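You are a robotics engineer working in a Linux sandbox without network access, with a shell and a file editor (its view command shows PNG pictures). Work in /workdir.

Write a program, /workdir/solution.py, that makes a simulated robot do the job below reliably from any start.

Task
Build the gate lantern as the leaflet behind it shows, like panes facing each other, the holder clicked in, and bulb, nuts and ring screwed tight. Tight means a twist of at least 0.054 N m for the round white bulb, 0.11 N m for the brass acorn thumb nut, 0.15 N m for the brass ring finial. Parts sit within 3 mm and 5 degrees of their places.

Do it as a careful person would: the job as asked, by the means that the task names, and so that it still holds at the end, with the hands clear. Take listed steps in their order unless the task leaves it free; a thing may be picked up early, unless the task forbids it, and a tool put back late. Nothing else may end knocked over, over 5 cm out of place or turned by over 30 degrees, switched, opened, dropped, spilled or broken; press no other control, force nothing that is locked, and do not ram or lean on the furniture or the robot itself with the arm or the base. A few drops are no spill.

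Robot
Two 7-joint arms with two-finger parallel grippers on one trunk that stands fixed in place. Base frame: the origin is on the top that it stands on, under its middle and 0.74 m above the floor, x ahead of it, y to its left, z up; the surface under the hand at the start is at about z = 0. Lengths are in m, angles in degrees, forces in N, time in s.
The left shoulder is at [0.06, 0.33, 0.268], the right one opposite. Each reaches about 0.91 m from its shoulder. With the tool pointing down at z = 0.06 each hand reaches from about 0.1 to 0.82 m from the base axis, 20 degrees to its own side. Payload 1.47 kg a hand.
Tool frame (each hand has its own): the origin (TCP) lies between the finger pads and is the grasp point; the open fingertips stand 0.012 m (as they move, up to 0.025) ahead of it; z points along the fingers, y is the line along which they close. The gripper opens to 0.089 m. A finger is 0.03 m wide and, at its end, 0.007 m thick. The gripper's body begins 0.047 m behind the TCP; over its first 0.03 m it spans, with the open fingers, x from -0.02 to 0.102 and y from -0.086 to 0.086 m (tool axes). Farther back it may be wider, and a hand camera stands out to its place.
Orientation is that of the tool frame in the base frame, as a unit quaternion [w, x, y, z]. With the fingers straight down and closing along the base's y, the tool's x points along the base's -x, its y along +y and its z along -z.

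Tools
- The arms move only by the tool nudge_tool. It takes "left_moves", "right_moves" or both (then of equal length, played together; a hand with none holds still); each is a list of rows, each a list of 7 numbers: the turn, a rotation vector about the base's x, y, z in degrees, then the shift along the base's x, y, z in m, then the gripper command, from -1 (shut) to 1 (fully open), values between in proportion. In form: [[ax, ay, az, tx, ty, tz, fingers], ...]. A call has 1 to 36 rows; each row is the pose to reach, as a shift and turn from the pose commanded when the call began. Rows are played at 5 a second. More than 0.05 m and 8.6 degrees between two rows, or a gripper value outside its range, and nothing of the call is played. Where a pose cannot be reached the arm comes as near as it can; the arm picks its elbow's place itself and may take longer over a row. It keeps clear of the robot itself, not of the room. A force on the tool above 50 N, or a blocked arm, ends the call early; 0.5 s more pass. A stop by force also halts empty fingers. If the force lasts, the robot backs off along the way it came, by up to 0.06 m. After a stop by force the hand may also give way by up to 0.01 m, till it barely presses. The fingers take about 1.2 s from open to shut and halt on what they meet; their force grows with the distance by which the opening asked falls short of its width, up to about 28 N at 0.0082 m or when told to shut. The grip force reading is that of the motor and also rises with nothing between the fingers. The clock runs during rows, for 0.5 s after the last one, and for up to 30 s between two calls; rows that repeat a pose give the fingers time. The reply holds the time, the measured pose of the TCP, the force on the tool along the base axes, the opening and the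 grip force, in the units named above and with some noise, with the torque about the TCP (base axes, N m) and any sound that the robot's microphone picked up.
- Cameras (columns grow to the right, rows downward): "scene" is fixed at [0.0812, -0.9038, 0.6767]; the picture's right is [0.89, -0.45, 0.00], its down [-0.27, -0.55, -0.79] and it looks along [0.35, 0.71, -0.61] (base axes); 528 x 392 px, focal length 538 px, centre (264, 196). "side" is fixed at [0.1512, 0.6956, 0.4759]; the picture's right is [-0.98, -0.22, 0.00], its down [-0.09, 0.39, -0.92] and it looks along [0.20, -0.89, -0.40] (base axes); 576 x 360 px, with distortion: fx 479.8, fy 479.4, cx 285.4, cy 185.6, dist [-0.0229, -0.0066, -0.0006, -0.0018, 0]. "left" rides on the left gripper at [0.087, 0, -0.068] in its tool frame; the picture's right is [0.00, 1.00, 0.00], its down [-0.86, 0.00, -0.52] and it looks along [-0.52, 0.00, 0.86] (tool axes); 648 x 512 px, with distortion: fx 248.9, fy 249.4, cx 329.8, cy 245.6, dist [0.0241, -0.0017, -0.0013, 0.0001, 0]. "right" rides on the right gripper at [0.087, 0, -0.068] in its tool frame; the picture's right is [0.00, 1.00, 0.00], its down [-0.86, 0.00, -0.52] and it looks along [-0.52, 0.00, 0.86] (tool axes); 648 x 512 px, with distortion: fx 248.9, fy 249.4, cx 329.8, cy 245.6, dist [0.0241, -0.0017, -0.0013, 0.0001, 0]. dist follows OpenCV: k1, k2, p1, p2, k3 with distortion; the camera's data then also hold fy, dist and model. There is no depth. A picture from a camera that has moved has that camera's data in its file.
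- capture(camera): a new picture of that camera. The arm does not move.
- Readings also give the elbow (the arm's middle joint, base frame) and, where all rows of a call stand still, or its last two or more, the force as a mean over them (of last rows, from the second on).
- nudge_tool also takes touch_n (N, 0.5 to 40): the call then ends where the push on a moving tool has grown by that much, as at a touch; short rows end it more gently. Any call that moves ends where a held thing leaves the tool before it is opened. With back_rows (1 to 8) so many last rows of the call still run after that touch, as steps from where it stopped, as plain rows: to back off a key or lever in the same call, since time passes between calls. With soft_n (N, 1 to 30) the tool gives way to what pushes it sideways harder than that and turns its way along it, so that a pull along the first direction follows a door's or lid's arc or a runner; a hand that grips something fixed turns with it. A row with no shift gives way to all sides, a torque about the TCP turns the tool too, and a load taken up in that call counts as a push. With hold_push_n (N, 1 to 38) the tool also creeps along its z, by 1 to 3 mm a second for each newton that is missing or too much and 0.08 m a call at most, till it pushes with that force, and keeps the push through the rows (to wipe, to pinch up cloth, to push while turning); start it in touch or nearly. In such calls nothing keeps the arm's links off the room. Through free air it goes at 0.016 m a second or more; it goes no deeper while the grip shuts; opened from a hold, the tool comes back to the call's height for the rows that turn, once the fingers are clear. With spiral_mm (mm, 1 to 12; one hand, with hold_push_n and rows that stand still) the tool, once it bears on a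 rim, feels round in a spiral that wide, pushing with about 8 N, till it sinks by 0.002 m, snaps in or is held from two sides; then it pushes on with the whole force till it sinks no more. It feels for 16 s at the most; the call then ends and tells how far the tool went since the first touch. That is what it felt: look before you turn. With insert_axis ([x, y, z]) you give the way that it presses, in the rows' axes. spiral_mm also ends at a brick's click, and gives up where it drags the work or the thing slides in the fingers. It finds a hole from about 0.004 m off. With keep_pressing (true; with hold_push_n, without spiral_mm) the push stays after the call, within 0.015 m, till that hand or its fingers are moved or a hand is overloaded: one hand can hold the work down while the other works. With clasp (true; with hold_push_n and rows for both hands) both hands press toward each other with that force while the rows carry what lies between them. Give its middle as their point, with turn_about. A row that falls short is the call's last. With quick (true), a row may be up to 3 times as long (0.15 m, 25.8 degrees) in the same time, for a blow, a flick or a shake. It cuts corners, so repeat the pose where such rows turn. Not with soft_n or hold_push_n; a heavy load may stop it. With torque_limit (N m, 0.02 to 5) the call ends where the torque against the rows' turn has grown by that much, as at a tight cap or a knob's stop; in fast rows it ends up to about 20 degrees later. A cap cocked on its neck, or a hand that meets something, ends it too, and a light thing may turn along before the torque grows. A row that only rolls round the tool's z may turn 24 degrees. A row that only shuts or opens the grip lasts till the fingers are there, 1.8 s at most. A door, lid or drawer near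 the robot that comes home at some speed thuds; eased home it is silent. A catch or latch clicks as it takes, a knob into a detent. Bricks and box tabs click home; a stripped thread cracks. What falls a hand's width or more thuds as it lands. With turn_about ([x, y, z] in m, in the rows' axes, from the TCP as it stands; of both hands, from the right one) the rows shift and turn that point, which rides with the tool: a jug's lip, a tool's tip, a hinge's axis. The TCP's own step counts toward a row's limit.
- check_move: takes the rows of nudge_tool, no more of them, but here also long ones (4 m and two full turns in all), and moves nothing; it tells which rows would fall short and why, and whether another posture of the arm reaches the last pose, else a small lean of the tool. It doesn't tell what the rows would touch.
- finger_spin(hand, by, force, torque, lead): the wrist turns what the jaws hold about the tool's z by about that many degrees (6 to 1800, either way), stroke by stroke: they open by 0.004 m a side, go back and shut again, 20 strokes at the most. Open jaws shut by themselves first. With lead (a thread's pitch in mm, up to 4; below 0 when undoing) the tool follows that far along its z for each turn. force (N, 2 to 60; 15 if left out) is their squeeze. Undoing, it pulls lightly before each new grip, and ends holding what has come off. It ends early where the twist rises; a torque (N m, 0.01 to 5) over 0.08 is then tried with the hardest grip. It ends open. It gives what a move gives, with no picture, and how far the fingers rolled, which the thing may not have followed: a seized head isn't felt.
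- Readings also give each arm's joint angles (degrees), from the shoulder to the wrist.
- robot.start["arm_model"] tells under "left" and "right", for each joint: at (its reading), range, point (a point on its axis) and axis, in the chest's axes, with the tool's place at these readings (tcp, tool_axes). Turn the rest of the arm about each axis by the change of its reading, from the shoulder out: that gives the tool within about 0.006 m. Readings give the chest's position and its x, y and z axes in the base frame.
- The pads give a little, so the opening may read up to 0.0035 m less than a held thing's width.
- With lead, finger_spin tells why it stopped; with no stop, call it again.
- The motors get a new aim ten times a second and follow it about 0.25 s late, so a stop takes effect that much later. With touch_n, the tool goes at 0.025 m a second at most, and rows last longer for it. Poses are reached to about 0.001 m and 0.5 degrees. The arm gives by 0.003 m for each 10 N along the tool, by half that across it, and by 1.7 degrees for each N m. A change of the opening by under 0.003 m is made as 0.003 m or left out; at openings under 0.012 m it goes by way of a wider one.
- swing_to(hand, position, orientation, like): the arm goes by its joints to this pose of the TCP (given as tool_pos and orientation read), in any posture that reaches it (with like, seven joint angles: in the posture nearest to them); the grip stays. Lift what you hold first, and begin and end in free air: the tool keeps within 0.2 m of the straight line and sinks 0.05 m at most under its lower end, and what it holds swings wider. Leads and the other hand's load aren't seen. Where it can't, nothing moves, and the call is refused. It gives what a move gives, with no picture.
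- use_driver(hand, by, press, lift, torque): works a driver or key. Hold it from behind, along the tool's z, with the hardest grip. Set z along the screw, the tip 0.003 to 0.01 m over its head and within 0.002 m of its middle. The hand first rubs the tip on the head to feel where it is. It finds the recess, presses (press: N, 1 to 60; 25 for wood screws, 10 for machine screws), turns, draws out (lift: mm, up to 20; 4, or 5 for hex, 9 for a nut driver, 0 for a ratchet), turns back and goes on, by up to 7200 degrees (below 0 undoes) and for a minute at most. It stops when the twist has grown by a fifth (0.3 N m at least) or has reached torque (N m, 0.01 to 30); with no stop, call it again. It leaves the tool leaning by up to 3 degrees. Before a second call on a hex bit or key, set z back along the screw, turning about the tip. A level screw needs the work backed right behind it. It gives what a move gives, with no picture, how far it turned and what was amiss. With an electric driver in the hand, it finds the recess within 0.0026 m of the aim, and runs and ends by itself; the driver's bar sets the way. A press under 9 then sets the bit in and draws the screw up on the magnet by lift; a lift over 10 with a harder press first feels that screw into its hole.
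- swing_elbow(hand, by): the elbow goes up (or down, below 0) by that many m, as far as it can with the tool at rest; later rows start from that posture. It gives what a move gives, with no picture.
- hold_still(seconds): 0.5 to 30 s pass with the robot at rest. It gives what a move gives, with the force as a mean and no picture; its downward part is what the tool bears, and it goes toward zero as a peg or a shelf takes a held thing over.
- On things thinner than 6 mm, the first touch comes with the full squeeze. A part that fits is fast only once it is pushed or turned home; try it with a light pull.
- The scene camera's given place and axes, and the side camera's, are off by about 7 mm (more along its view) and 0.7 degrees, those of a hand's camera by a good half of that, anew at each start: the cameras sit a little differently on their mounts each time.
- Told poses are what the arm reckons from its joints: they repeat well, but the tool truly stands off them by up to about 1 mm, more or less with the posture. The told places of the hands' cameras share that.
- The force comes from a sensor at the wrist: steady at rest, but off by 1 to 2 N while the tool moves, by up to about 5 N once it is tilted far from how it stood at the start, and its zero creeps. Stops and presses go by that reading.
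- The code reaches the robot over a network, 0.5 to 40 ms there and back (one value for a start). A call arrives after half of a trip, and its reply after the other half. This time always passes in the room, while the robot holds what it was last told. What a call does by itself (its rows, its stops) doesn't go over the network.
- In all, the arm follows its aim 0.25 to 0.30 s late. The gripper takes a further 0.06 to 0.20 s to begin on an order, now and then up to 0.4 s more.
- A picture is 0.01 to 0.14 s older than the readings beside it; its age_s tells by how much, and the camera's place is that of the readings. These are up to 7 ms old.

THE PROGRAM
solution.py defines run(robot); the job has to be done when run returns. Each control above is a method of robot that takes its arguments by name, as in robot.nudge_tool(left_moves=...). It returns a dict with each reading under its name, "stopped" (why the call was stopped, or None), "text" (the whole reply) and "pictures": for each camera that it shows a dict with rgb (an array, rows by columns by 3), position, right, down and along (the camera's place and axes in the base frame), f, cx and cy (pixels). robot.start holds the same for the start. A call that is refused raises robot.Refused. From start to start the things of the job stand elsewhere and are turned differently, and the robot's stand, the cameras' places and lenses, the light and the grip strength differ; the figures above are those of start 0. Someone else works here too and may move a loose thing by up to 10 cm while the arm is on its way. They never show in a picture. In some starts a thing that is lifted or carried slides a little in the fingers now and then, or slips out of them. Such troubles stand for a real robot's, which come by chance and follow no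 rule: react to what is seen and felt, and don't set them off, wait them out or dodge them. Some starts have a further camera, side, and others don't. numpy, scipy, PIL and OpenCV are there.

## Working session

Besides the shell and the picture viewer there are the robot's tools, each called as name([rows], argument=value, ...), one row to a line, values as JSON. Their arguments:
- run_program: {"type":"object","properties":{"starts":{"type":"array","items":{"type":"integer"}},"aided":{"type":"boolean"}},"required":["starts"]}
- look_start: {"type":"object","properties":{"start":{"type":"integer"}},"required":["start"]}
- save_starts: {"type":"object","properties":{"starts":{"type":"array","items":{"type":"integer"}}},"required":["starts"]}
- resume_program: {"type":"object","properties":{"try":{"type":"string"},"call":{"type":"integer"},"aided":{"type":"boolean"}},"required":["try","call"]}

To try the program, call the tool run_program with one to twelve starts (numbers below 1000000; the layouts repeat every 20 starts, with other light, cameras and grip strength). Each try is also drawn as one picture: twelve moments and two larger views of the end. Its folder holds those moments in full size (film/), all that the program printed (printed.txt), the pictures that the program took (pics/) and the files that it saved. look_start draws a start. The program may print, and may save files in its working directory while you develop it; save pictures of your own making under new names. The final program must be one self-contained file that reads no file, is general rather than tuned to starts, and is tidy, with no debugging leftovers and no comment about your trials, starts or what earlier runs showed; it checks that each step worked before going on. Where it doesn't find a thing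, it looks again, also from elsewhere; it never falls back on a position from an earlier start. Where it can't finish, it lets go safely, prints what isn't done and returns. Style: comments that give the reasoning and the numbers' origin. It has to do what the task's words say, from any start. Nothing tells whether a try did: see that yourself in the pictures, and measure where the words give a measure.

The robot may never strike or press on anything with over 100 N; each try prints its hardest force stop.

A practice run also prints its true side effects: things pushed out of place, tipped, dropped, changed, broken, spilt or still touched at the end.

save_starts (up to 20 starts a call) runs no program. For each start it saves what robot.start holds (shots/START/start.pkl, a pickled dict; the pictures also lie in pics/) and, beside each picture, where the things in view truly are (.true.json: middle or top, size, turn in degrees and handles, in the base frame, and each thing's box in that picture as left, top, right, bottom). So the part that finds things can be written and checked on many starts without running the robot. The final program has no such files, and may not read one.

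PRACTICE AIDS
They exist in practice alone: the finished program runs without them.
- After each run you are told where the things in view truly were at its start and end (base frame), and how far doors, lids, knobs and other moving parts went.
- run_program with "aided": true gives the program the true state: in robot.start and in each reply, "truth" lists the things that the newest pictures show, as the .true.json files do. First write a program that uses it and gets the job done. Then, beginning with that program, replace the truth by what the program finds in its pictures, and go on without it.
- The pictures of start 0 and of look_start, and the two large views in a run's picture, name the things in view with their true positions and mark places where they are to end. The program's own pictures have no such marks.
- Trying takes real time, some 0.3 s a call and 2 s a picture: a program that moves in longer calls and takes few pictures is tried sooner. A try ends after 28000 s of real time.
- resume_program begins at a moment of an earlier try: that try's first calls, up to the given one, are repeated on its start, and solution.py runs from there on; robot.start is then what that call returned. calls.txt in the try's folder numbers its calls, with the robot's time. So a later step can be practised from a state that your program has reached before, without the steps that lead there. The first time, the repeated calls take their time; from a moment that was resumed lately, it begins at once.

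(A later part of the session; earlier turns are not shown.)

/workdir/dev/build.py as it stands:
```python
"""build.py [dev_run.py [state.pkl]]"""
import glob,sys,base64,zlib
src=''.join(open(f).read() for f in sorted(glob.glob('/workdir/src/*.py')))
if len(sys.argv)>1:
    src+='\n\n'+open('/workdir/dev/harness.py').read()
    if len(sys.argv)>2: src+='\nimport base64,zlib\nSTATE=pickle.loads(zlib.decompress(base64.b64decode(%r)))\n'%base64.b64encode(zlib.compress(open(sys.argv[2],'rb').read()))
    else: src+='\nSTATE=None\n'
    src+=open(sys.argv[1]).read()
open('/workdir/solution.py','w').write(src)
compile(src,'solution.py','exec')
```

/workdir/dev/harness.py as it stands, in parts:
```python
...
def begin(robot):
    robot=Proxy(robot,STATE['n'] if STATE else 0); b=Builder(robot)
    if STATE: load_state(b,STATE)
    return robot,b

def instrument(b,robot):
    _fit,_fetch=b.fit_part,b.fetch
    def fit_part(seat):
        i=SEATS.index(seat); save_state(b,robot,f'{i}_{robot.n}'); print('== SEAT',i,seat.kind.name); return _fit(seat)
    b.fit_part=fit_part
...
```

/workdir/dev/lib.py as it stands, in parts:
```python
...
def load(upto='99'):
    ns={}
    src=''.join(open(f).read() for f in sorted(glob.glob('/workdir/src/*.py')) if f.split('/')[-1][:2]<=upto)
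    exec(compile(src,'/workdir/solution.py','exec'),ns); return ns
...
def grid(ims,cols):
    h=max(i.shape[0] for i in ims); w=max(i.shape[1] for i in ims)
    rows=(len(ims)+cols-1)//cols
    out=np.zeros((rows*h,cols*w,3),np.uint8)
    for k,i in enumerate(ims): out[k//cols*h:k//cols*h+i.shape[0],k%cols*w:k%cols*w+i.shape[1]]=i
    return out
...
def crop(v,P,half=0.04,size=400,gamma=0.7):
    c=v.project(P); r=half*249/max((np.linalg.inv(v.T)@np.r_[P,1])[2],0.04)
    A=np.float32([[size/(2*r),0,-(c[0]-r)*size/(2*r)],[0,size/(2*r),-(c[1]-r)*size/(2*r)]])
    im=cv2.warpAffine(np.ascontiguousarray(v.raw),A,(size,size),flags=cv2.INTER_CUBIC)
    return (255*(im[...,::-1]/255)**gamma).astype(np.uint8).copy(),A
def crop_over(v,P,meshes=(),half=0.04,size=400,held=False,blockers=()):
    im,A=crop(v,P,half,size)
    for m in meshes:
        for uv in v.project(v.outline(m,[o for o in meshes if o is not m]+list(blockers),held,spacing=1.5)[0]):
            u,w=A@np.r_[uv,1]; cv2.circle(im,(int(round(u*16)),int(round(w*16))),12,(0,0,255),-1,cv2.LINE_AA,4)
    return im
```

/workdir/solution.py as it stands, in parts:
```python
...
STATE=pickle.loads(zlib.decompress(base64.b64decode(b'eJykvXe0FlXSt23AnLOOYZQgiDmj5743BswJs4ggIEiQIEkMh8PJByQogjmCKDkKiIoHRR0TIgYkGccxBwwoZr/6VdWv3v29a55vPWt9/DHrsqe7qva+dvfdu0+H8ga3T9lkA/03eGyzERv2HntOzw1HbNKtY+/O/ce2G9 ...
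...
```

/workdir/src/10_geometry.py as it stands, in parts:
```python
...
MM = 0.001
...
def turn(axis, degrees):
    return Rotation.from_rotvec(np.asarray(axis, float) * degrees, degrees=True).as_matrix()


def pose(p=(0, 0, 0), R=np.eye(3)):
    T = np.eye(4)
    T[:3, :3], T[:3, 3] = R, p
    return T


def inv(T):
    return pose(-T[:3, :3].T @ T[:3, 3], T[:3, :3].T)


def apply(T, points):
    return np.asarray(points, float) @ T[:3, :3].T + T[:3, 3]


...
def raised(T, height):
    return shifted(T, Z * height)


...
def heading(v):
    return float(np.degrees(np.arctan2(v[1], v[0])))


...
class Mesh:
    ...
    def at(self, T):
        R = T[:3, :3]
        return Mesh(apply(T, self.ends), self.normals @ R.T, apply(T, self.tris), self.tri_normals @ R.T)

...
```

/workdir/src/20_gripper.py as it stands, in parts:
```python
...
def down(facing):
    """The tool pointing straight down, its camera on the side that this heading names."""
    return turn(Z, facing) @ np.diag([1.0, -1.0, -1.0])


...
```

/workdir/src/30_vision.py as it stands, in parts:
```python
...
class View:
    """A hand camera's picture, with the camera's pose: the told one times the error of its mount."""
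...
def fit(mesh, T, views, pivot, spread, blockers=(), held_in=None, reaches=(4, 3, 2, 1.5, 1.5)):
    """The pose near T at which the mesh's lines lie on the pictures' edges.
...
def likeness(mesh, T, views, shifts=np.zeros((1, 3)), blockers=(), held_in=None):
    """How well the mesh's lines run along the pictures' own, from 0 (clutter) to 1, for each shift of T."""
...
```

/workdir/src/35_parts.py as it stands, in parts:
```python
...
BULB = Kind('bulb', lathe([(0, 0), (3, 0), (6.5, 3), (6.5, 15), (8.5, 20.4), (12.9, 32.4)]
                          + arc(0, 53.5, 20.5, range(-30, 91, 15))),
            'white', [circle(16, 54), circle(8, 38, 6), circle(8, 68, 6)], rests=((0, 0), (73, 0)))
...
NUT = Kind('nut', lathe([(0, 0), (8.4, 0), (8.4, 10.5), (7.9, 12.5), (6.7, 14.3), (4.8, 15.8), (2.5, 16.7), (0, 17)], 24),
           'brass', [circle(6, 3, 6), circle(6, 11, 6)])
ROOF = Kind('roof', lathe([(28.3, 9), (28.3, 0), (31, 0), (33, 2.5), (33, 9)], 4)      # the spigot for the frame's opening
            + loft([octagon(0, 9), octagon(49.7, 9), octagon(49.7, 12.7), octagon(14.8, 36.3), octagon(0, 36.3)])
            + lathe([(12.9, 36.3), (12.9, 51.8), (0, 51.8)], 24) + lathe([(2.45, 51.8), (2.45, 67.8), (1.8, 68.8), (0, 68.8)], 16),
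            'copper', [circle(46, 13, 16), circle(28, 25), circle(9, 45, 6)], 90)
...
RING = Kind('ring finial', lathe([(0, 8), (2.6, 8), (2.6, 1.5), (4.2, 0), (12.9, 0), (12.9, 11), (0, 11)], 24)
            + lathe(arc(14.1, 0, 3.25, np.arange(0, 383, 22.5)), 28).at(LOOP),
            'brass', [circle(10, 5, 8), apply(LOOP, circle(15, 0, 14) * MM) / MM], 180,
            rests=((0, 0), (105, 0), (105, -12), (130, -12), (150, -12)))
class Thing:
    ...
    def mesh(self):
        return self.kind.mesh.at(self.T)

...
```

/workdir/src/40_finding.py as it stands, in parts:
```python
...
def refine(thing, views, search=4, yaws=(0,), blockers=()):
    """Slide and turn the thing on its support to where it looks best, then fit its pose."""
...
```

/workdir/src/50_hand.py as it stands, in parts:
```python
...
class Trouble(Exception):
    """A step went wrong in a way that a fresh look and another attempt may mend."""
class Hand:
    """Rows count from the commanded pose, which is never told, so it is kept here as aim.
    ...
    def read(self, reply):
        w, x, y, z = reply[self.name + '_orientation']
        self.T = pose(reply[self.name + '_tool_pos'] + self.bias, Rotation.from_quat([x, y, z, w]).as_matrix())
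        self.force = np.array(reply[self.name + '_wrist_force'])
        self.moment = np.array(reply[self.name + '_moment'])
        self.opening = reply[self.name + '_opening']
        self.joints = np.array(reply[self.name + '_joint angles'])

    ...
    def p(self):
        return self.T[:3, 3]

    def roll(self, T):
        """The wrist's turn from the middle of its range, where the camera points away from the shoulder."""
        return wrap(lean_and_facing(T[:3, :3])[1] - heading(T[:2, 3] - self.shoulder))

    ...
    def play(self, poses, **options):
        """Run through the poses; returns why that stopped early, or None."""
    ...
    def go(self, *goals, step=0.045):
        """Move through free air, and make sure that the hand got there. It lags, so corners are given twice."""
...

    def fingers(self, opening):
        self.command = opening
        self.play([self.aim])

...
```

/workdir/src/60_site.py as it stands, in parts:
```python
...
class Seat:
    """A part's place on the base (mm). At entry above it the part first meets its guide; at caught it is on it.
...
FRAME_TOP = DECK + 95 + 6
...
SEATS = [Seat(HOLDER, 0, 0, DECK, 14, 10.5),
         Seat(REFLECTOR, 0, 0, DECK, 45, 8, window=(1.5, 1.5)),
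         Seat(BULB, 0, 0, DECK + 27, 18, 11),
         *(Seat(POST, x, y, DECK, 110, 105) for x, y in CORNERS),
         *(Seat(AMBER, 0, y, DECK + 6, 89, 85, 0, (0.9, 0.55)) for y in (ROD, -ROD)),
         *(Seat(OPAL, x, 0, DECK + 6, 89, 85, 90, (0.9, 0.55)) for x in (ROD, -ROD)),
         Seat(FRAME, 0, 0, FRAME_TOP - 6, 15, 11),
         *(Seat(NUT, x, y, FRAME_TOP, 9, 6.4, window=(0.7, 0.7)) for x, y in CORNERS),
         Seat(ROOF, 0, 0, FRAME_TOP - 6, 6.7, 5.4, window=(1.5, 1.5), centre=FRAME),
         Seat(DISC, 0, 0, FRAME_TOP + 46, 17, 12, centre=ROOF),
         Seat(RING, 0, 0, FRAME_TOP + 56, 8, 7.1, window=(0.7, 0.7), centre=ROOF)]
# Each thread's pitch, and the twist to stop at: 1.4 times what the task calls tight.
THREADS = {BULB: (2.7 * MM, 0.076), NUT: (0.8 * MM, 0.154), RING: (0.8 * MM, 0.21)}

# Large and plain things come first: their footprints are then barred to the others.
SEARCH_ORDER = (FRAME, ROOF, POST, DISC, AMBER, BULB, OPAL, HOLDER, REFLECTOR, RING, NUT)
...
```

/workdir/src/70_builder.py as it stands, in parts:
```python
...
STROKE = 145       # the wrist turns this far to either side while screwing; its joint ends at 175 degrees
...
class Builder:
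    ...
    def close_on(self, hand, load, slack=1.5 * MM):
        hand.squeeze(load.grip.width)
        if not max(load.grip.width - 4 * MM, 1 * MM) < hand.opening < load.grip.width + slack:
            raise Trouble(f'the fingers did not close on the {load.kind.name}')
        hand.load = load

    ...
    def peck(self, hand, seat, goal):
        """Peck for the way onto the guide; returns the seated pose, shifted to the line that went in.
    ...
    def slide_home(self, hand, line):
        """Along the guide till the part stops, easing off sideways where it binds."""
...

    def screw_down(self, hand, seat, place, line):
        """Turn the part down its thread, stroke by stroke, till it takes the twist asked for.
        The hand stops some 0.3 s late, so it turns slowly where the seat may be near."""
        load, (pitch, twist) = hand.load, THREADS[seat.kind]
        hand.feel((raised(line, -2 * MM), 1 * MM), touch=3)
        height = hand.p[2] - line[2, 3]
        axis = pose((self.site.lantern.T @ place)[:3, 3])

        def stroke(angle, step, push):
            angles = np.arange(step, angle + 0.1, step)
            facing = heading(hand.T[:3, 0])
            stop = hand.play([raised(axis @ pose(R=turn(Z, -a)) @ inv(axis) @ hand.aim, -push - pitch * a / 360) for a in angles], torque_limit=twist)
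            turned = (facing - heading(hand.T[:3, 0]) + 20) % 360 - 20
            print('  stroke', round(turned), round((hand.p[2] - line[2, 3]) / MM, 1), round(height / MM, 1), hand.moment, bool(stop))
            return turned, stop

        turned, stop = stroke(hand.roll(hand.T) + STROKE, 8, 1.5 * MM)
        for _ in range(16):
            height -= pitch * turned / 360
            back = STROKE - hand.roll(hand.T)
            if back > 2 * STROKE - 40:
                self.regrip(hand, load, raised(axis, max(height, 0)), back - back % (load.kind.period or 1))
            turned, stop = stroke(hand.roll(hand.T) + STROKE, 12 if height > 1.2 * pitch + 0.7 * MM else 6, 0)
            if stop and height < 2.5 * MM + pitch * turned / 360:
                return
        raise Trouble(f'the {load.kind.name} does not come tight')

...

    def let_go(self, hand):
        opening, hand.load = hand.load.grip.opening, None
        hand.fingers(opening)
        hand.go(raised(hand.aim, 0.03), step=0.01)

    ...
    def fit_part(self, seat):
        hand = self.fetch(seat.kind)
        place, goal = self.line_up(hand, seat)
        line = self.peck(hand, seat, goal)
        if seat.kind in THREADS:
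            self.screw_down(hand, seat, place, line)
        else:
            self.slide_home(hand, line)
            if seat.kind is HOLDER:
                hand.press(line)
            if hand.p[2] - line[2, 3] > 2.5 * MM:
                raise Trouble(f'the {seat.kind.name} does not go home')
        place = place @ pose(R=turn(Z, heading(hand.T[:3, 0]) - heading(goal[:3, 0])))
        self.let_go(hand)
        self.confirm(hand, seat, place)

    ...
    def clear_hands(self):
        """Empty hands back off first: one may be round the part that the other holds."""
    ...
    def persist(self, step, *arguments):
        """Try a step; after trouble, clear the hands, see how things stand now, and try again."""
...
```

```bash
cd /workdir; cat dev/dims.py; cat > dev/t1.py <<'E'
import sys; sys.path.insert(0,'dev')
from lib import *
ns=load(); globals().update({k:v for k,v in ns.items() if not k.startswith('__')})
import json,os,pickle
L=pickle.load(open('runs/025_start9/looks.pkl','rb')); print([(l['n'],l['hand']) for l in L])
print(sorted(os.path.basename(f) for f in glob.glob('runs/025_start9/pics/*.png'))[-50:])
E
python3 dev/t1.py
```

```text
from lib import *
globals().update(load('40'))
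def outline_e(self,mesh,blockers=(),held=False,spacing=2.0):
    a, b = mesh.ends[:, 0], mesh.ends[:, 1]
    facing = np.einsum('ijk,ik->ij', mesh.normals, self.eye - (a + b) / 2) > 0
    drawn = np.flatnonzero((facing[:, 0] != facing[:, 1]) | (facing[:, 0] & mesh.crease))
    length = np.minimum(np.linalg.norm(self.project(a[drawn]) - self.project(b[drawn]), axis=1), 600) / spacing
    ends = np.cumsum(length); marks = np.arange(0.5, ends[-1], 1.0); k = np.searchsorted(ends, marks)
    edge, t = drawn[k], 1 - (ends[k] - marks) / length[k]
    points = a[edge] + t[:, None] * (b - a)[edge]
    keep = self.inside(self.project(points)) if held else self.sees(points)
    for solid in (mesh, *blockers,*([gripper_mesh(self.opening).at(self.tool)] if held else [])): keep[keep] = ~self.hidden(points[keep], solid)
    return points[keep], unit(b - a)[edge[keep]], edge[keep], t[keep]
def fit_dims(make,D,free,cases,reaches=(4,3,3,2,2,1.5,1.5),spread=(1,1,1,2,2,2),vs=0.3):
    """cases: list of [T, views]; each view gets its own small shift"""
    nv=sum(len(c[1]) for c in cases); N=len(free)+6*len(cases)+3*nv; tot=np.zeros(N)
    sig=np.r_[np.full(len(free),3.),np.tile(spread,len(cases)),np.full(3*nv,vs)]
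    for reach in reaches:
        m=make(D); dm=[(make({**D,k:D[k]+0.002}).ends-m.ends)/0.002 for k in free]
        A=np.diag(sig**-2.); b=-tot/sig**2; vi=len(free)+6*len(cases); res=[]
        for ci,(T,views) in enumerate(cases):
            for v in views:
                P,dr,e,t=outline_e(v,m.at(shifted(T,tot[vi:vi+3]*MM)),held=getattr(v,'held',False))
                if len(P)>4:
                    uv,n,rate=v.across(P,dr); off,st=v.edges_near(uv,n,reach); rate=np.einsum('nij,nj->ni',rate,n)
                    w=(ramp(st,3,28)/(1+(4*off/reach)**2)/0.6)**2; J=np.zeros((len(P),N))
                    for i,d in enumerate(dm): J[:,i]=((d[e,0]*(1-t[:,None])+d[e,1]*t[:,None])@T[:3,:3].T*rate).sum(1)
                    c=len(free)+6*ci; J[:,c:c+6]=np.c_[rate*MM,np.radians(np.cross(P-T[:3,3],rate))]; J[:,vi:vi+3]=rate*MM
                    A+=J.T@(J*w[:,None]); b+=J.T@(w*off); res.append(np.abs(off[st>15]))
                vi+=3
        x=np.linalg.solve(A,b); tot+=x
        for i,k in enumerate(free): D[k]+=x[i]
        for ci,c in enumerate(cases): c[0]=moved(c[0],x[len(free)+6*ci:][:6],pose(c[0][:3,3]))
    print({k:round(float(v),2) for k,v in D.items()},'res',np.median(np.concatenate(res)).round(2))
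    return D
[(366, 'right'), (372, 'right'), (493, 'right'), (495, 'right'), (501, 'right'), (508, 'right'), (510, 'right'), (516, 'right'), (525, 'right'), (527, 'right'), (533, 'right'), (535, 'left'), (544, 'left'), (624, 'left')]
['488_left.png', '489_right.png', '496_scene.png', '497_left.png', '498_right.png', '505_scene.png', '506_left.png', '507_right.png', '514_scene.png', '515_left.png', '516_right.png', '523_scene.png', '524_left.png', '525_right.png', '532_scene.png', '533_left.png', '534_right.png', '541_scene.png', '542_left.png', '543_right.png', '547_scene.png', '548_left.png', '549_right.png', '551_right.png', '553_right.png', '559_right.png', '566_right.png', '568_right.png', '574_right.png', '583_right.png', '585_right.png', '592_right.png', '594_left.png', '603_left.png', '648_scene.png', '649_left.png', '650_right.png', '653_scene.png', '654_left.png', '655_right.png', '662_scene.png', '663_left.png', '664_right.png', '671_scene.png', '672_left.png', '673_right.png', '681_scene.png', '682_left.png', '683_right.png', '685_left.png']
```

```bash
cd /workdir; cat > dev/t1.py <<'E'
import sys; sys.path.insert(0,'dev')
from dims import *
L={l['n']:l for l in pickle.load(open('runs/025_start9/looks.pkl','rb'))}
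def V(n,f):
    l=L[n]; pic=json.load(open(f'runs/025_start9/pics/{f}.json')); pic['rgb']=cv2.imread(f'runs/025_start9/pics/{f}.png')[...,::-1]
    v=View(pic,l['mount'],l['opening']); v.wood=l['wood']; v.raw=pic['rgb']; v.load=l['load']; return v
st=pickle.load(open('runs/025_start9/state_18_525.pkl','rb')); T0=[T for k,T in st['site']['loose'] if 'ring' in k][0]
v1,v2,v3,v4,v5=V(527,'585_right'),V(533,'592_right'),V(535,'594_left'),V(544,'603_left'),V(624,'685_left')
T1=refine(Thing(RING,T0),[v1],5,(-4,-2,0,2,4)).T
T2=fit(RING.mesh,v2.tool@v2.load[1],[v2],v2.tool@pose(Z*0.015),(1,.3,.4,.3,.7,.5),held_in=v2); v2.held=True
T3=fit(RING.mesh,T2,[v3],pose(T2[:3,3]),(1.5,1.5,1.5,4,4,4))
T4=fit(RING.mesh,v4.tool@v4.load[1],[v4],v4.tool@pose(Z*0.015),(1,.3,.4,.3,.7,.5),held_in=v4); v4.held=True
T5=pose([0.3509,-0.0559,0.187],turn(Z,-110+90))
for y in (0,90):
    T=pose([0.3509,-0.0559,0.187],turn(Z,-110+y)); print(y,likeness(RING.mesh,T,[v5]))
T5=max([pose([0.3509,-0.0559,0.187],turn(Z,-110+y)) for y in (0,90)],key=lambda T:likeness(RING.mesh,T,[v5])[0])
ims=[]
for v,T in ((v1,T1),(v2,T2),(v3,T3),(v4,T4),(v5,T5)):
    P=apply(T,RING.middle); ims.append(crop(v,P,0.032,300)[0])
for v,T in ((v1,T1),(v2,T2),(v3,T3),(v4,T4),(v5,T5)):
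    P=apply(T,RING.middle); ims.append(crop_over(v,P,[RING.mesh.at(T)],0.032,300,held=getattr(v,'held',False)))
cv2.imwrite('v/ring5.png',grid(ims,5))
pickle.dump((T1,T2,T3,T4,T5),open('/tmp/ringT.pkl','wb'))
E
python3 dev/t1.py
```

```text
0 [0.04271524]
90 [0.62876252]
```

View /workdir/v/ring5.png

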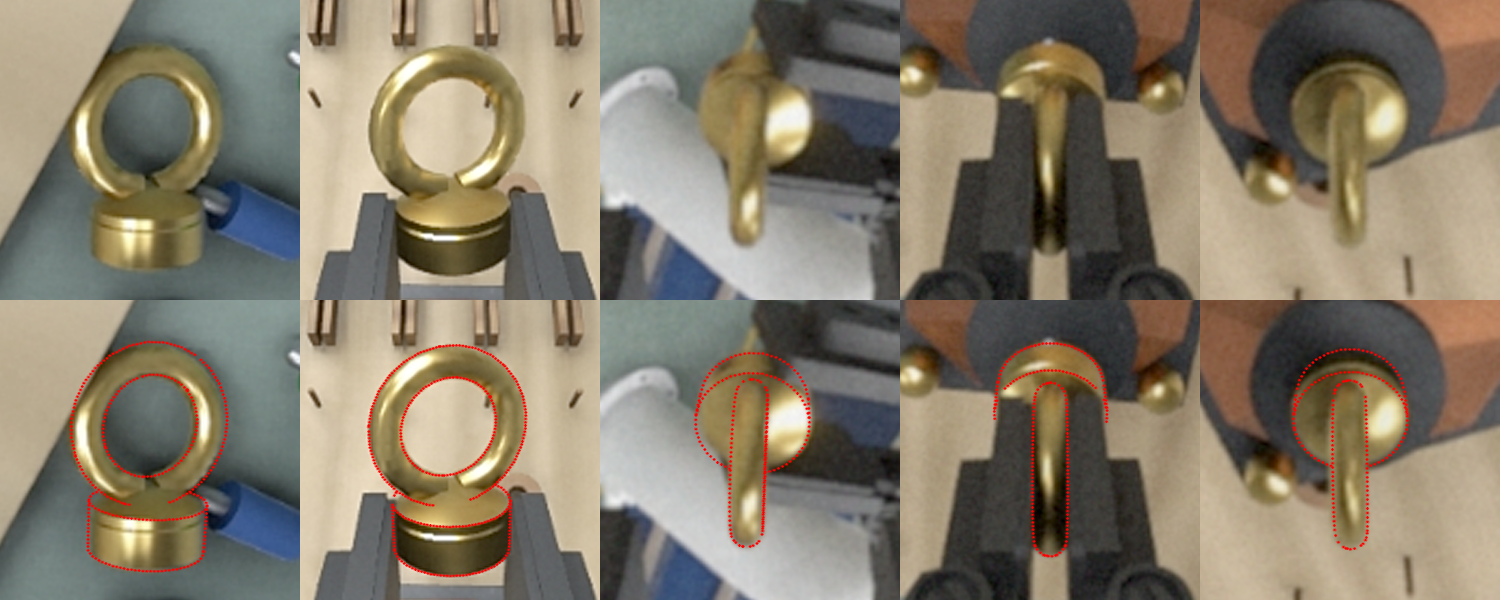

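```bash
cd /workdir; python3 - <<'E'
s=open('src/70_builder.py').read()
a=s.index("    def screw_down("); b=s.index("    def let_go(")
new='''    def start_thread(self, hand, seat, goal):
        """Turn the part on by one stroke under a growing push, which also draws it to the middle of its countersink.
        A light pull then tells whether the thread has it. Returns the part's pose at the thread's foot."""
        thread = THREADS[seat.kind]
        for _ in range(4):
            hand.wait()
            free = hand.force[2]
            line = self.peck(hand, seat, goal)
            foot = pose((line @ hand.load.T)[:3, 3])
            self.stroke(hand, foot, 2 * STROKE, 8, sink=hand.p[2] - line[2, 3] - thread.length + 1 * MM)
            bearing = hand.T
            hand.wait(raised(hand.aim, hand.p[2] - hand.aim[2, 3] + 1.5 * MM))
            print('  PULL', round(hand.force[2] - free, 1), round((hand.p[2] - bearing[2, 3]) / MM, 1), round((bearing[2, 3] - line[2, 3]) / MM, 1))
            if hand.force[2] < free - 1.2:
                hand.play([bearing])
                return foot
            hand.go(raised(hand.aim, 5 * MM), raised(goal, seat.entry + 3 * MM))
        raise Trouble(f'the thread does not take the {seat.kind.name}')

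    def stroke(self, hand, foot, angle, step, sink=0.0, **limit):
        """Turn the part about its own axis and follow the thread down; returns how far, and what stopped it."""
        pitch, facing = THREADS[hand.load.kind].pitch, heading(hand.T[:3, 0])
        angles = np.arange(step, max(min(angle, hand.roll(hand.T) + STROKE), step) + 0.1, step)
        stop = hand.play([raised(foot @ pose(R=turn(Z, -a)) @ inv(foot) @ hand.aim, -sink * min(a / 60, 1) - pitch * a / 360)
                          for a in angles], **limit)
        turned = (facing - heading(hand.T[:3, 0]) + 20) % 360 - 20
        print('  stroke', round(turned), step, limit, round(((hand.T @ hand.load.T)[2, 3] - foot[2, 3]) / MM, 1), hand.force, hand.moment, bool(stop))
        return turned, stop

    def screw_down(self, hand, foot):
        """Stroke by stroke till the twist rises; slowly where the seat may be near, as the hand stops 0.3 s late."""
        thread = THREADS[hand.load.kind]
        left = 360 * thread.length / thread.pitch - 2 * STROKE
        while left > -720:
            if hand.roll(hand.T) < 40 - STROKE:
                self.regrip(hand, raised(foot, max(left, 0) / 360 * thread.pitch))
            far = left > 130
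            turned, stop = self.stroke(hand, foot, left - 90 if far else 360, 16 if far else 6, torque_limit=thread.seated)
            left -= max(turned, 10)
            if stop and left < 130:
                print('  seated with', round(left), 'left')
                return
        raise Trouble(f'the {hand.load.kind.name} does not come to its seat')

    def tighten(self, hand, foot):
        """A slow turn must meet a fifth more than the twist asked for. The stop at that twist pulls the part back a
        little, so a last turn follows that nothing stops."""
        thread = THREADS[hand.load.kind]
        for _ in range(4):
            if hand.roll(hand.T) < 60 + thread.last - STROKE:
                self.regrip(hand, foot)
            hand.wait(hand.T)
            stop = self.stroke(hand, foot, 60, thread.pace, torque_limit=1.2 * thread.tight)[1]
            self.stroke(hand, foot, thread.last, 2 * thread.pace)
            if stop:
                return
        raise Trouble(f'the {hand.load.kind.name} does not come tight')

    def regrip(self, hand, T):
        """Open, roll the wrist back on the axis of the part at T and take hold again. Rolls may be 24 degrees a row."""
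        load, hand.load = hand.load, None
        back = STROKE - hand.roll(hand.T)
        back -= back % (load.kind.period or 1)
        hand.command = (2 * RING.radius if load.kind is RING else load.grip.width) + 9 * MM
        tool = pose(T[:3, 3] + Z * load.grip.tool[2, 3], down(heading(hand.T[:3, 0])))
        if hand.play([hand.aim] + [tool @ pose(R=turn(Z, -a)) for a in np.linspace(0, back, int(back / 23.5) + 2)]):
            raise Trouble(f'the fingers met something by the {load.kind.name}')
        load.T = inv(load.grip.tool)
        self.close_on(hand, load, slack=3 * MM)

'''
s=s[:a]+new+s[b:]
s=s.replace('''        line = self.peck(hand, seat, goal)
        if seat.kind in THREADS:
            self.screw_down(hand, seat, place, line)
        else:
            self.slide_home(hand, line)''','''        if seat.kind in THREADS:
            foot = self.start_thread(hand, seat, goal)
            self.screw_down(hand, foot)
            self.tighten(hand, foot)
        else:
            line = self.peck(hand, seat, goal)
            self.slide_home(hand, line)''')
open('src/70_builder.py','w').write(s)
s=open('src/60_site.py').read()
a=s.index("# Each thread's pitch"); b=s.index("# Large and plain")
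s=s[:a]+'''

class Thread:
    """Pitch (mm) and turns; the twists (N m) that mean seated and tight; the degrees a row and those of the last turn."""

    def __init__(self, pitch, turns, seated, tight, pace, last):
        self.pitch, self.length = pitch * MM, turns * pitch * MM
        self.seated, self.tight, self.pace, self.last = seated, tight, pace, last


THREADS = {BULB: Thread(2.7, 3, 0.05, 0.054, 2, 4), NUT: Thread(0.8, 6, 0.07, 0.11, 3, 48), RING: Thread(0.8, 6, 0.08, 0.15, 1.5, 6)}

'''+s[b:]
s=s.replace("Seat(NUT, x, y, FRAME_TOP, 9, 6.4, window=(0.7, 0.7))","Seat(NUT, x, y, FRAME_TOP, 9, 7.9)").replace("Seat(RING, 0, 0, FRAME_TOP + 56, 8, 7.1, window=(0.7, 0.7), centre=ROOF)","Seat(RING, 0, 0, FRAME_TOP + 56.7, 8, 7.5, centre=ROOF)")
open('src/60_site.py','w').write(s)
s=open('src/50_hand.py').read()
s=s.replace('''    def fingers(self, opening):''','''    def wait(self, T=None):
        """Rows that stand still give the force as a mean."""
        self.play([self.aim if T is None else T] * 3)

    def fingers(self, opening):''')
open('src/50_hand.py','w').write(s)
E
cat > dev/r2.py <<'E'
_run=run
def run(robot):
    robot,b=begin(robot); instrument(b,robot)
    def tr(r): return [(t['name'][6:10],t['centre'][2],t['yaw'],t['tilt'],t['size'][2]) for t in r.get('truth',[]) if t['centre'][2]>0.1 and (('nut' in t['name']) or 'ring' in t['name'] or 'roof' in t['name'])]
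    b.site.loose=[t for t in b.site.loose if t.kind is not ROOF]+[Thing(ROOF,pose([0.47,-0.22,0.012]))]
    _st=b.stroke
    def stroke(hand,*a,**k):
        r=_st(hand,*a,**k); print('TRUTH',tr(hand.reply)); return r
    b.stroke=stroke
    _w=Hand.wait
    def wait(hand,T=None):
        _w(hand,T); print('WAIT',hand.force,tr(hand.reply))
    Hand.wait=wait
    _t=b.tighten
    def tighten(hand,foot):
        robot.capture(camera='scene'); robot.capture(camera='left')
        _t(hand,foot)
        if hand.load.kind is NUT:
            for step in (8,16,24):
                b.regrip(hand,foot); b.stroke(hand,foot,96,step)
            for lim in (0.15,0.18,0.21): 
                b.regrip(hand,foot); b.stroke(hand,foot,60,3,torque_limit=lim)
            b.stroke(hand,foot,48,6)
    b.tighten=tighten
    b.fit_part(SEATS[13]); b.tighten=_t
    b.fit_part(SEATS[16]); b.fit_part(SEATS[17]); robot.capture(camera='scene')
    b.fit_part(SEATS[18]); b.fit_part(SEATS[15])
E
python3 dev/build.py dev/r2.py runs/018_start9/state_14_done.pkl
```

```text
(no output)
```

resume_program(try="018_start9", call=364, aided=true)

```text
start 9: the program crashed; ended at 1210 s after 163 calls; force stops 0; side effects: la ring is still touched; picture: runs/026_start9/film.png
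truly, at the start (base frame, m): silver cone reflector middle [0.347, 0.06, 0.032], turned -76.0 degrees; grooved corner post middle [0.255, 0.155, 0.06], turned -90.0 degrees; amber pane middle [0.255, 0.245, 0.056], turned -90.0 degrees; grooved corner post middle [0.325, 0.155, 0.06], turned -90.0 degrees; opal pane middle [0.325, 0.245, 0.056], turned -90.0 degrees; grooved corner post middle [0.395, 0.155, 0.06], turned -90.0 degrees; amber pane middle [0.395, 0.245, 0.056], turned -90.0 degrees; grooved corner post middle [0.465, 0.155, 0.06], turned -90.0 degrees; opal pane middle [0.465, 0.245, 0.056], turned -90.0 degrees; square top frame middle [0.345, -0.22, 0.031], turned -90.0 degrees; copper lantern roof middle [0.47, -0.22, 0.047], turned -90.0 degrees; black rain disc middle [0.34, -0.345, 0.027], turned -90.0 degrees; ivory lamp holder middle [0.255, 0.07, 0.035], turned -90.0 degrees; round white bulb middle [0.415, 0.075, 0.049], turned -90.0 degrees; brass acorn thumb nut middle [0.245, -0.18, 0.021], turned -90.0 degrees; brass acorn thumb nut middle [0.245, -0.235, 0.021], turned -90.0 degrees
truly, at the end (base frame, m): grooved corner post middle [0.303, -0.1, 0.077], turned 180.0 degrees; amber pane middle [0.35, -0.009, 0.08], turned 0.0 degrees; grooved corner post middle [0.304, -0.009, 0.078], turned 180.0 degrees; opal pane middle [0.303, -0.054, 0.08], turned -90.0 degrees; grooved corner post middle [0.396, -0.102, 0.077], turned -93.0 degrees; amber pane middle [0.349, -0.101, 0.08], turned -1.0 degrees; grooved corner post middle [0.396, -0.01, 0.077], turned 179.0 degrees; square top frame middle [0.35, -0.056, 0.128], turned -91.0 degrees; copper lantern roof middle [0.351, -0.059, 0.166], turned -64.0 degrees; black rain disc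 middle [0.351, -0.059, 0.188], turned -33.0 degrees; brass acorn thumb nut middle [0.304, -0.101, 0.14], turned 74.0 degrees; brass acorn thumb nut middle [0.396, -0.01, 0.14], turned 74.0 degrees; brass acorn thumb nut middle [0.396, -0.102, 0.14], turned 20.0 degrees; brass acorn thumb nut middle [0.245, -0.345, 0.021], turned -90.0 degrees; brass ring finial middle [0.351, -0.059, 0.222], turned -86.0 degrees; cast lantern base middle [0.35, -0.055, 0.076], turned -90.0 degrees
0.4] Mz=-0.02 w=6.8/24.8 j=[-49, -14, 96, 111, 16, 69, 136] ez=0.55 stopped in row 4: TOUCH
  peck [-2.2  0.5] short 13.0 entry 8.0
   [520] t=1199.5 nudge l 3  p=[351.1, -51.9, 250.1] F=[0.8, 0.2, 0.3] Mz=-0.02 w=6.8/24.4 j=[-45, -12, 92, 112, 14, 68, 136] ez=0.55 
   [521] t=1201.3 nudge l 12 {'touch_n': 3} p=[352.0, -51.2, 247.3] F=[0.0, 0.3, 0.3] Mz=-0.03 w=6.8/24.4 j=[-45, -13, 92, 112, 14, 68, 136] ez=0.55 stopped in row 7: TOUCH
  peck [2.5 1. ] short 12.7 entry 8.0
   [522] t=1202.5 nudge l 3  p=[349.4, -54.5, 249.7] F=[0.9, -0.6, 0.6] Mz=-0.04 w=6.8/25.4 j=[-45, -13, 92, 112, 15, 68, 137] ez=0.55 
   [523] t=1204.3 nudge l 12 {'touch_n': 3} p=[348.8, -54.4, 247.4] F=[0.7, -0.3, 0.8] Mz=-0.02 w=6.8/25.3 j=[-45, -13, 92, 112, 15, 68, 137] ez=0.55 stopped in row 6: TOUCH
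  peck [-0.4 -2.4] short 12.8 entry 8.0
   [524] t=1205.4 nudge l 3  p=[353.0, -53.9, 249.5] F=[0.5, 0.3, 0.5] Mz=-0.03 w=6.8/25.1 j=[-47, -13, 94, 111, 15, 68, 136] ez=0.55 
   [525] t=1207.1 nudge l 12 {'touch_n': 3} p=[353.3, -54.1, 247.3] F=[0.5, 0.1, 0.8] Mz=-0.02 w=6.8/25.3 j=[-48, -14, 94, 112, 15, 68, 136] ez=0.55 stopped in row 6: TOUCH
  peck [-0.5  2.1] short 12.7 entry 8.0
   [526] t=1208.3 nudge l 3  p=[351.6, -57.0, 249.3] F=[0.4, 1.0, 0.8] Mz=-0.02 w=6.8/25.3 j=[-49, -14, 95, 111, 16, 69, 136] ez=0.55 
   [527] t=1210.0 nudge l 12 {'touch_n': 3} p=[351.2, -56.6, 247.3] F=[0.3, 0.9, 0.5] Mz=-0.02 w=6.8/24.7 j=[-48, -14, 95, 111, 16, 68, 136] ez=0.55 stopped in row 6: TOUCH
  peck [-2.8 -0.2] short 12.7 entry 8.0
Traceback (most recent call last):
  File "solution.py", line 1544, in run
    b.fit_part(SEATS[18]); b.fit_part(SEATS[15])
    ~~~~~~~~~~^^^^^^^^^^^
  File "solution.py", line 1512, in fit_part
    i=SEATS.index(seat); save_state(b,robot,f'{i}_{robot.n}'); print('== SEAT',i,seat.kind.name); return _fit(seat)
                                                                                                         ~~~~^^^^^^
  File "solution.py", line 1390, in fit_part
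    foot = self.start_thread(hand, seat, goal)
  File "solution.py", line 1305, in start_thread
    line = self.peck(hand, seat, goal)
  File "solution.py", line 1284, in peck
    raise Trouble(f'the {seat.kind.name} found no way in')
<run_path>.Trouble: the ring finial found no way in
```

```bash
cd /workdir; cat > dev/show.py <<'E'
import sys,re
pat=sys.argv[2] if len(sys.argv)>2 else '.'
for l in open(f'/workdir/runs/{sys.argv[1]}/printed.txt'):
    if not re.search(pat,l): continue
    l=re.sub(r"\('(\w{4})', ([0-9.]+), (-?[0-9.]+), (\d+), ([0-9.]+)\)",r'\1:\2/\3/\4',l.rstrip()).replace('acor:0.14/74.0/0, ','').replace("'torque_limit'",'TL')
    print(l[:int(sys.argv[3]) if len(sys.argv)>3 else 170])
E
python3 dev/show.py 026_start9 "TRUTH|stroke|CONFIRM|Trouble|peck|PULL|STATE|short|WAIT|seated" | head -80
```

```text
STATE 13_364 at call 364
WAIT [0.5 0.8 0.2] [acor:0.14/74.0/0]
  peck [-0.8  0.1] short 7.5 entry 9.0
  stroke 288 8 {} 4.5 [0.6 3.1 2.4] [0.03 0.04 0.  ] False
TRUTH [acor:0.14/74.0/0]
WAIT [ 3.1  5.6 -4.8] [acor:0.14/74.0/0]
  PULL -5.0 0.0 4.5
  stroke 288 16 {TL: 0.07} 3.7 [-0.1 -0.3  0.9] [-0.08  0.04 -0.01] False
TRUTH [acor:0.14/74.0/0]
  stroke 288 16 {TL: 0.07} 3.3 [1.9 3.  0.3] [-0.02  0.02  0.  ] False
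TRUTH [acor:0.14/74.0/0]
  stroke 289 16 {TL: 0.07} 1.8 [0.9 0.5 0.2] [-0.13  0.06  0.  ] False
TRUTH [acor:0.14/74.0/0]
  stroke 288 16 {TL: 0.07} 1.7 [0.5 0.2 0.6] [-0.05  0.07 -0.01] False
TRUTH [acor:0.14/74.0/0]
  stroke 288 16 {TL: 0.07} 0.8 [0.3 0.  0.5] [-0.05 -0.01  0.  ] False
TRUTH [acor:0.14/74.0/0]
  stroke 288 16 {TL: 0.07} 0.2 [0.1 0.4 0.8] [-0.1   0.07 -0.01] False
TRUTH [acor:0.14/74.0/0]
  stroke 48 16 {TL: 0.07} 0.4 [0.1 0.8 0.6] [-0.08  0.02 -0.01] False
TRUTH [acor:0.14/74.0/0]
  stroke 129 6 {TL: 0.07} 0.1 [0.8 0.8 0.5] [-0.1   0.06 -0.05] True
TRUTH [acor:0.14/74.0/0]
  seated with -37 left
WAIT [0.4 0.7 0.4] [acor:0.14/44.0/0]
  stroke 12 3 {TL: 0.132} -0.0 [0.4 0.4 0.5] [-0.1   0.06  0.04] True
TRUTH [acor:0.14/32.0/0]
  stroke 48 6 {} -0.2 [0.2 0.7 0.2] [-0.11  0.02  0.13] False
TRUTH [acor:0.14/27.0/0]
  stroke 96 8 {} -0.5 [-1.2  1.   0.2] [-0.12  0.01  0.11] False
TRUTH [acor:0.14/26.0/0]
  stroke 96 16 {} -0.5 [-2.5  0.4  0.7] [-0.12  0.11  0.07] False
TRUTH [acor:0.14/24.0/0]
  stroke 96 24 {} -0.5 [-1.8  2.4  0.5] [-0.06  0.07  0.06] False
TRUTH [acor:0.14/24.0/0]
  stroke 10 3 {TL: 0.15} -0.3 [0.2 0.9 0.3] [-0.09  0.03 -0.08] True
TRUTH [acor:0.14/23.0/0]
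  stroke 60 3 {TL: 0.18} -0.1 [-0.4  0.5  0.3] [-0.1   0.03  0.16] False
TRUTH [acor:0.14/22.0/0]
  stroke 60 3 {TL: 0.21} -0.4 [-0.6  0.4  0.4] [-0.08  0.08  0.09] False
TRUTH [acor:0.14/21.0/0]
  stroke 48 6 {} -0.5 [-1.1  1.   0.5] [-0.05  0.12  0.09] False
TRUTH [acor:0.14/20.0/0]
  CONFIRM nut [-0.1 -0.   0. ] 0.0 0.71
STATE 16_428 at call 428
  peck [-0.  -0.4] short 2.6 entry 6.7
  short -0.0 [ 0.3  0.7 -1.2] [-0.12  0.05  0.  ] [ 0.3 -0.1 -0. ]
  CONFIRM roof [ 0.8 -0.1  0.3] 0.2 0.62
STATE 17_443 at call 443
  peck [0.2 0.4] short 9.4 entry 17.0
  short 0.4 [0.  0.5 0.7] [-0.09  0.04  0.  ] [-0.1  0.3  0.4]
  CONFIRM rain disc [0.9 0.1 0.4] 0.0 0.77
STATE 18_459 at call 459
WAIT [0.9 0.1 0.5] [(' lan', 0.159, -91.0, 0, 0.069), acor:0.14/20.0/0, ring:0.222/-86.0/1]
  peck [-1.1  0.2] short 7.2 entry 8.0
  stroke 288 8 {} 5.9 [-2.8  3.8  8.2] [ 0.1   0.17 -0.01] False
TRUTH [(' lan', 0.159, -90.0, 0, 0.069), acor:0.14/20.0/0, ring:0.215/-14.0/0]
WAIT [-0.8  0.1  0.4] [(' lan', 0.16, -91.0, 1, 0.069), acor:0.14/20.0/0, ring:0.216/-13.0/0]
  PULL -0.1 0.3 5.9
WAIT [0.9 0.  3.9] [(' lan', 0.165, -70.0, 0, 0.069), acor:0.14/20.0/0, ring:0.222/-85.0/0]
  peck [-0.  -0.8] short 12.7 entry 8.0
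  peck [-0.1  0.5] short 12.7 entry 8.0
  peck [1.  0.2] short 12.6 entry 8.0
  peck [-0.9 -0.8] short 12.9 entry 8.0
  peck [-1.3  1.2] short 13.6 entry 8.0
  peck [ 0.8 -0. ] short 12.8 entry 8.0
  peck [-2.4 -1.3] short 13.1 entry 8.0
  peck [-0.3  0.9] short 12.8 entry 8.0
  peck [ 0.7 -0.2] short 12.6 entry 8.0
  peck [-1.5 -0.1] short 12.6 entry 8.0
  peck [0.8 0.5] short 12.5 entry 8.0
  peck [ 2.4 -0.4] short 12.5 entry 8.0
  peck [-1.8 -0.3] short 12.6 entry 8.0
  peck [1.3 1.3] short 12.6 entry 8.0
  peck [ 1.1 -1.2] short 12.6 entry 8.0
  peck [-2.2  0.5] short 13.0 entry 8.0
  peck [2.5 1. ] short 12.7 entry 8.0
  peck [-0.4 -2.4] short 12.8 entry 8.0
  peck [-0.5  2.1] short 12.7 entry 8.0
  peck [-2.8 -0.2] short 12.7 entry 8.0
```

```bash
cd /workdir; for r in 009 010 011 012 013 014 015 016 017 018; do f=$(ls -d runs/${r}_* 2>/dev/null)/printed.txt; grep -hE "nudge l" $f | grep -E "/(1[5-9]|2[0-9])\.[0-9]" | sed -E 's/.*p=(\[[^]]*\]) F=(\[[^]]*\]).* w=([0-9.]+).*/\3 \2/' | awk -v r=$r '{gsub(/\]/,"",$4); w=int($1+0.5); if(!(w in m)||$4+0<m[w]) m[w]=$4+0} END{for(w in m) printf "%s w%s min %s; ",r,w,m[w]; print ""}'; done; sed -n '/STATE 18_459/,/peck .-0.1  0.5/p' runs/026_start9/printed.txt | grep -E "nudge" | sed -E 's/stopped in row.*//; s/j=\[.*//' | cut -c1-130 | tail -18
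```

```text
009 w26 min -0.5; 
010 w26 min -0.1; 
011 w26 min -0.2; 011 w34 min -0.1; 011 w40 min -0.5; 
012 w18 min -0.5; 
013 w3 min -0.6; 013 w18 min -0.6; 
014 w3 min -0.1; 014 w4 min -0.5; 
015 w3 min 0.2; 



   [472] t=1115.9 nudge l 1  p=[362.4, 38.8, 330.3] F=[0.2, 0.0, 0.9] Mz=-0.11 w=6.8/25.3 
   [473] t=1117.3 nudge r 1  p=[360.6, -18.8, 315.0] F=[-0.7, 1.1, 0.6] Mz=-0.1 w=32.8/0.0 
   [474] t=1118.7 nudge r 4  p=[359.9, -42.6, 333.4] F=[-0.7, 1.4, 0.5] Mz=-0.1 w=32.8/0.0 
   [475] t=1119.8 nudge r 2  p=[359.3, -97.9, 376.3] F=[-0.7, 1.2, 0.6] Mz=-0.08 w=32.8/0.1 
   [476] t=1123.9 nudge r 18  p=[299.2, -471.1, 300.1] F=[-0.2, 0.4, 0.2] Mz=0.01 w=32.8/0.1 
   [477] t=1128.2 nudge l 19  p=[352.3, -52.5, 253.9] F=[0.9, -0.1, 0.7] Mz=-0.03 w=6.8/25.3 
   [479] t=1129.6 nudge l 1  p=[350.4, -54.1, 247.6] F=[1.0, 0.1, 0.8] Mz=-0.01 w=6.8/24.4 
   [481] t=1131.0 nudge l 1  p=[350.9, -54.7, 247.6] F=[1.0, 0.0, 0.5] Mz=-0.03 w=6.8/24.8 
   [482] t=1132.2 nudge l 3  p=[351.0, -54.6, 247.5] F=[0.9, 0.1, 0.5] Mz=-0.03 w=6.8/25.2 
   [483] t=1134.7 nudge l 9 {'touch_n': 3} p=[351.5, -54.9, 241.8] F=[0.0, 0.7, 1.1] Mz=-0.03 w=6.8/24.5 
   [484] t=1142.4 nudge l 36  p=[349.6, -54.8, 240.5] F=[-2.8, 3.8, 8.2] Mz=-0.01 w=7.3/25.0 
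   [485] t=1143.5 nudge l 3  p=[350.5, -54.4, 240.8] F=[-0.8, 0.1, 0.4] Mz=-0.05 w=6.8/25.3 
   [486] t=1151.3 nudge l 36  p=[350.8, -54.0, 247.2] F=[1.4, -0.9, 3.6] Mz=-0.05 w=7.3/24.9 
   [487] t=1152.4 nudge l 3  p=[350.5, -54.1, 247.3] F=[0.9, 0.1, 4.0] Mz=-0.05 w=7.3/24.8 
   [488] t=1153.5 nudge l 3  p=[350.5, -54.1, 247.3] F=[0.9, 0.0, 3.9] Mz=-0.06 w=7.3/24.9 
   [489] t=1154.8 nudge l 7 {'touch_n': 3} p=[350.4, -53.9, 247.3] F=[0.6, 0.1, 1.7] Mz=-0.03 w=6.8/24.5 
   [490] t=1156.0 nudge l 3  p=[351.9, -53.6, 249.5] F=[0.1, 0.0, 0.7] Mz=-0.04 w=6.8/25.2 
   [491] t=1157.7 nudge l 12 {'touch_n': 3} p=[351.7, -53.9, 247.3] F=[0.6, 0.8, 0.7] Mz=-0.03 w=6.8/25.2 
```

```bash
cd /workdir; grep -m1 -o "('ring'[^)]*)" runs/026_start9/printed.txt; python3 - <<'E'
s=open('src/70_builder.py').read()
s=s.replace('''            bearing = hand.T
            hand.wait(raised(hand.aim, hand.p[2] - hand.aim[2, 3] + 1.5 * MM))
            print('  PULL', round(hand.force[2] - free, 1), round((hand.p[2] - bearing[2, 3]) / MM, 1), round((bearing[2, 3] - line[2, 3]) / MM, 1))
            if hand.force[2] < free - 1.2:
                hand.play([bearing])
                return foot
''','''            bearing = hand.T
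            if seat.centre:         # a pull would only lift the loose roof; there the depth has to tell
                caught = bearing[2, 3] - line[2, 3] < thread.length + 1.5 * MM
            else:
                hand.wait(raised(hand.aim, hand.p[2] - hand.aim[2, 3] + 1.2 * MM))
                caught = hand.force[2] < free - 1.5
            print('  PULL', round(hand.force[2] - free, 1), round((hand.p[2] - bearing[2, 3]) / MM, 1), round((bearing[2, 3] - line[2, 3]) / MM, 1))
            if caught:
                hand.play([bearing])
                return foot
''')
open('src/70_builder.py','w').write(s)
s=open('src/60_site.py').read()
s=s.replace("NUT: Thread(0.8, 6, 0.07, 0.11, 3, 48)","NUT: Thread(0.8, 6, 0.07, 0.11, 3, 120)").replace("FRAME_TOP + 56.7, 8, 7.5,","FRAME_TOP + 57.3, 7.5, 7,")
open('src/60_site.py','w').write(s)
E
cat > dev/r3.py <<'E'
def run(robot):
    robot,b=begin(robot); instrument(b,robot)
    KEY={BULB:'bulb',NUT:'nut',RING:'ring'}
    _st=b.stroke
    def stroke(hand,foot,*a,**k):
        r=_st(hand,foot,*a,**k)
        tr=[(t['centre'][2],t['yaw'],t['tilt']) for t in hand.reply.get('truth',[]) if KEY[hand.load.kind] in t['name'] and np.linalg.norm(np.array(t['centre'][:2])-foot[:2,3])<0.01]
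        if tr: print('    TRUTH',tr)
        return r
    b.stroke=stroke
    try:
        if not STATE: b.persist(b.get_bearings)
        for seat in SEATS:
            if seat not in b.site.filled: b.persist(b.fit_part,seat)
        print('The lantern is built.')
    except Trouble as t: print('GIVE UP',t)
    b.clear_hands()
E
python3 dev/build.py dev/r3.py
```

```text
('ring', 0.222, -86.0, 1, 0.047)
```

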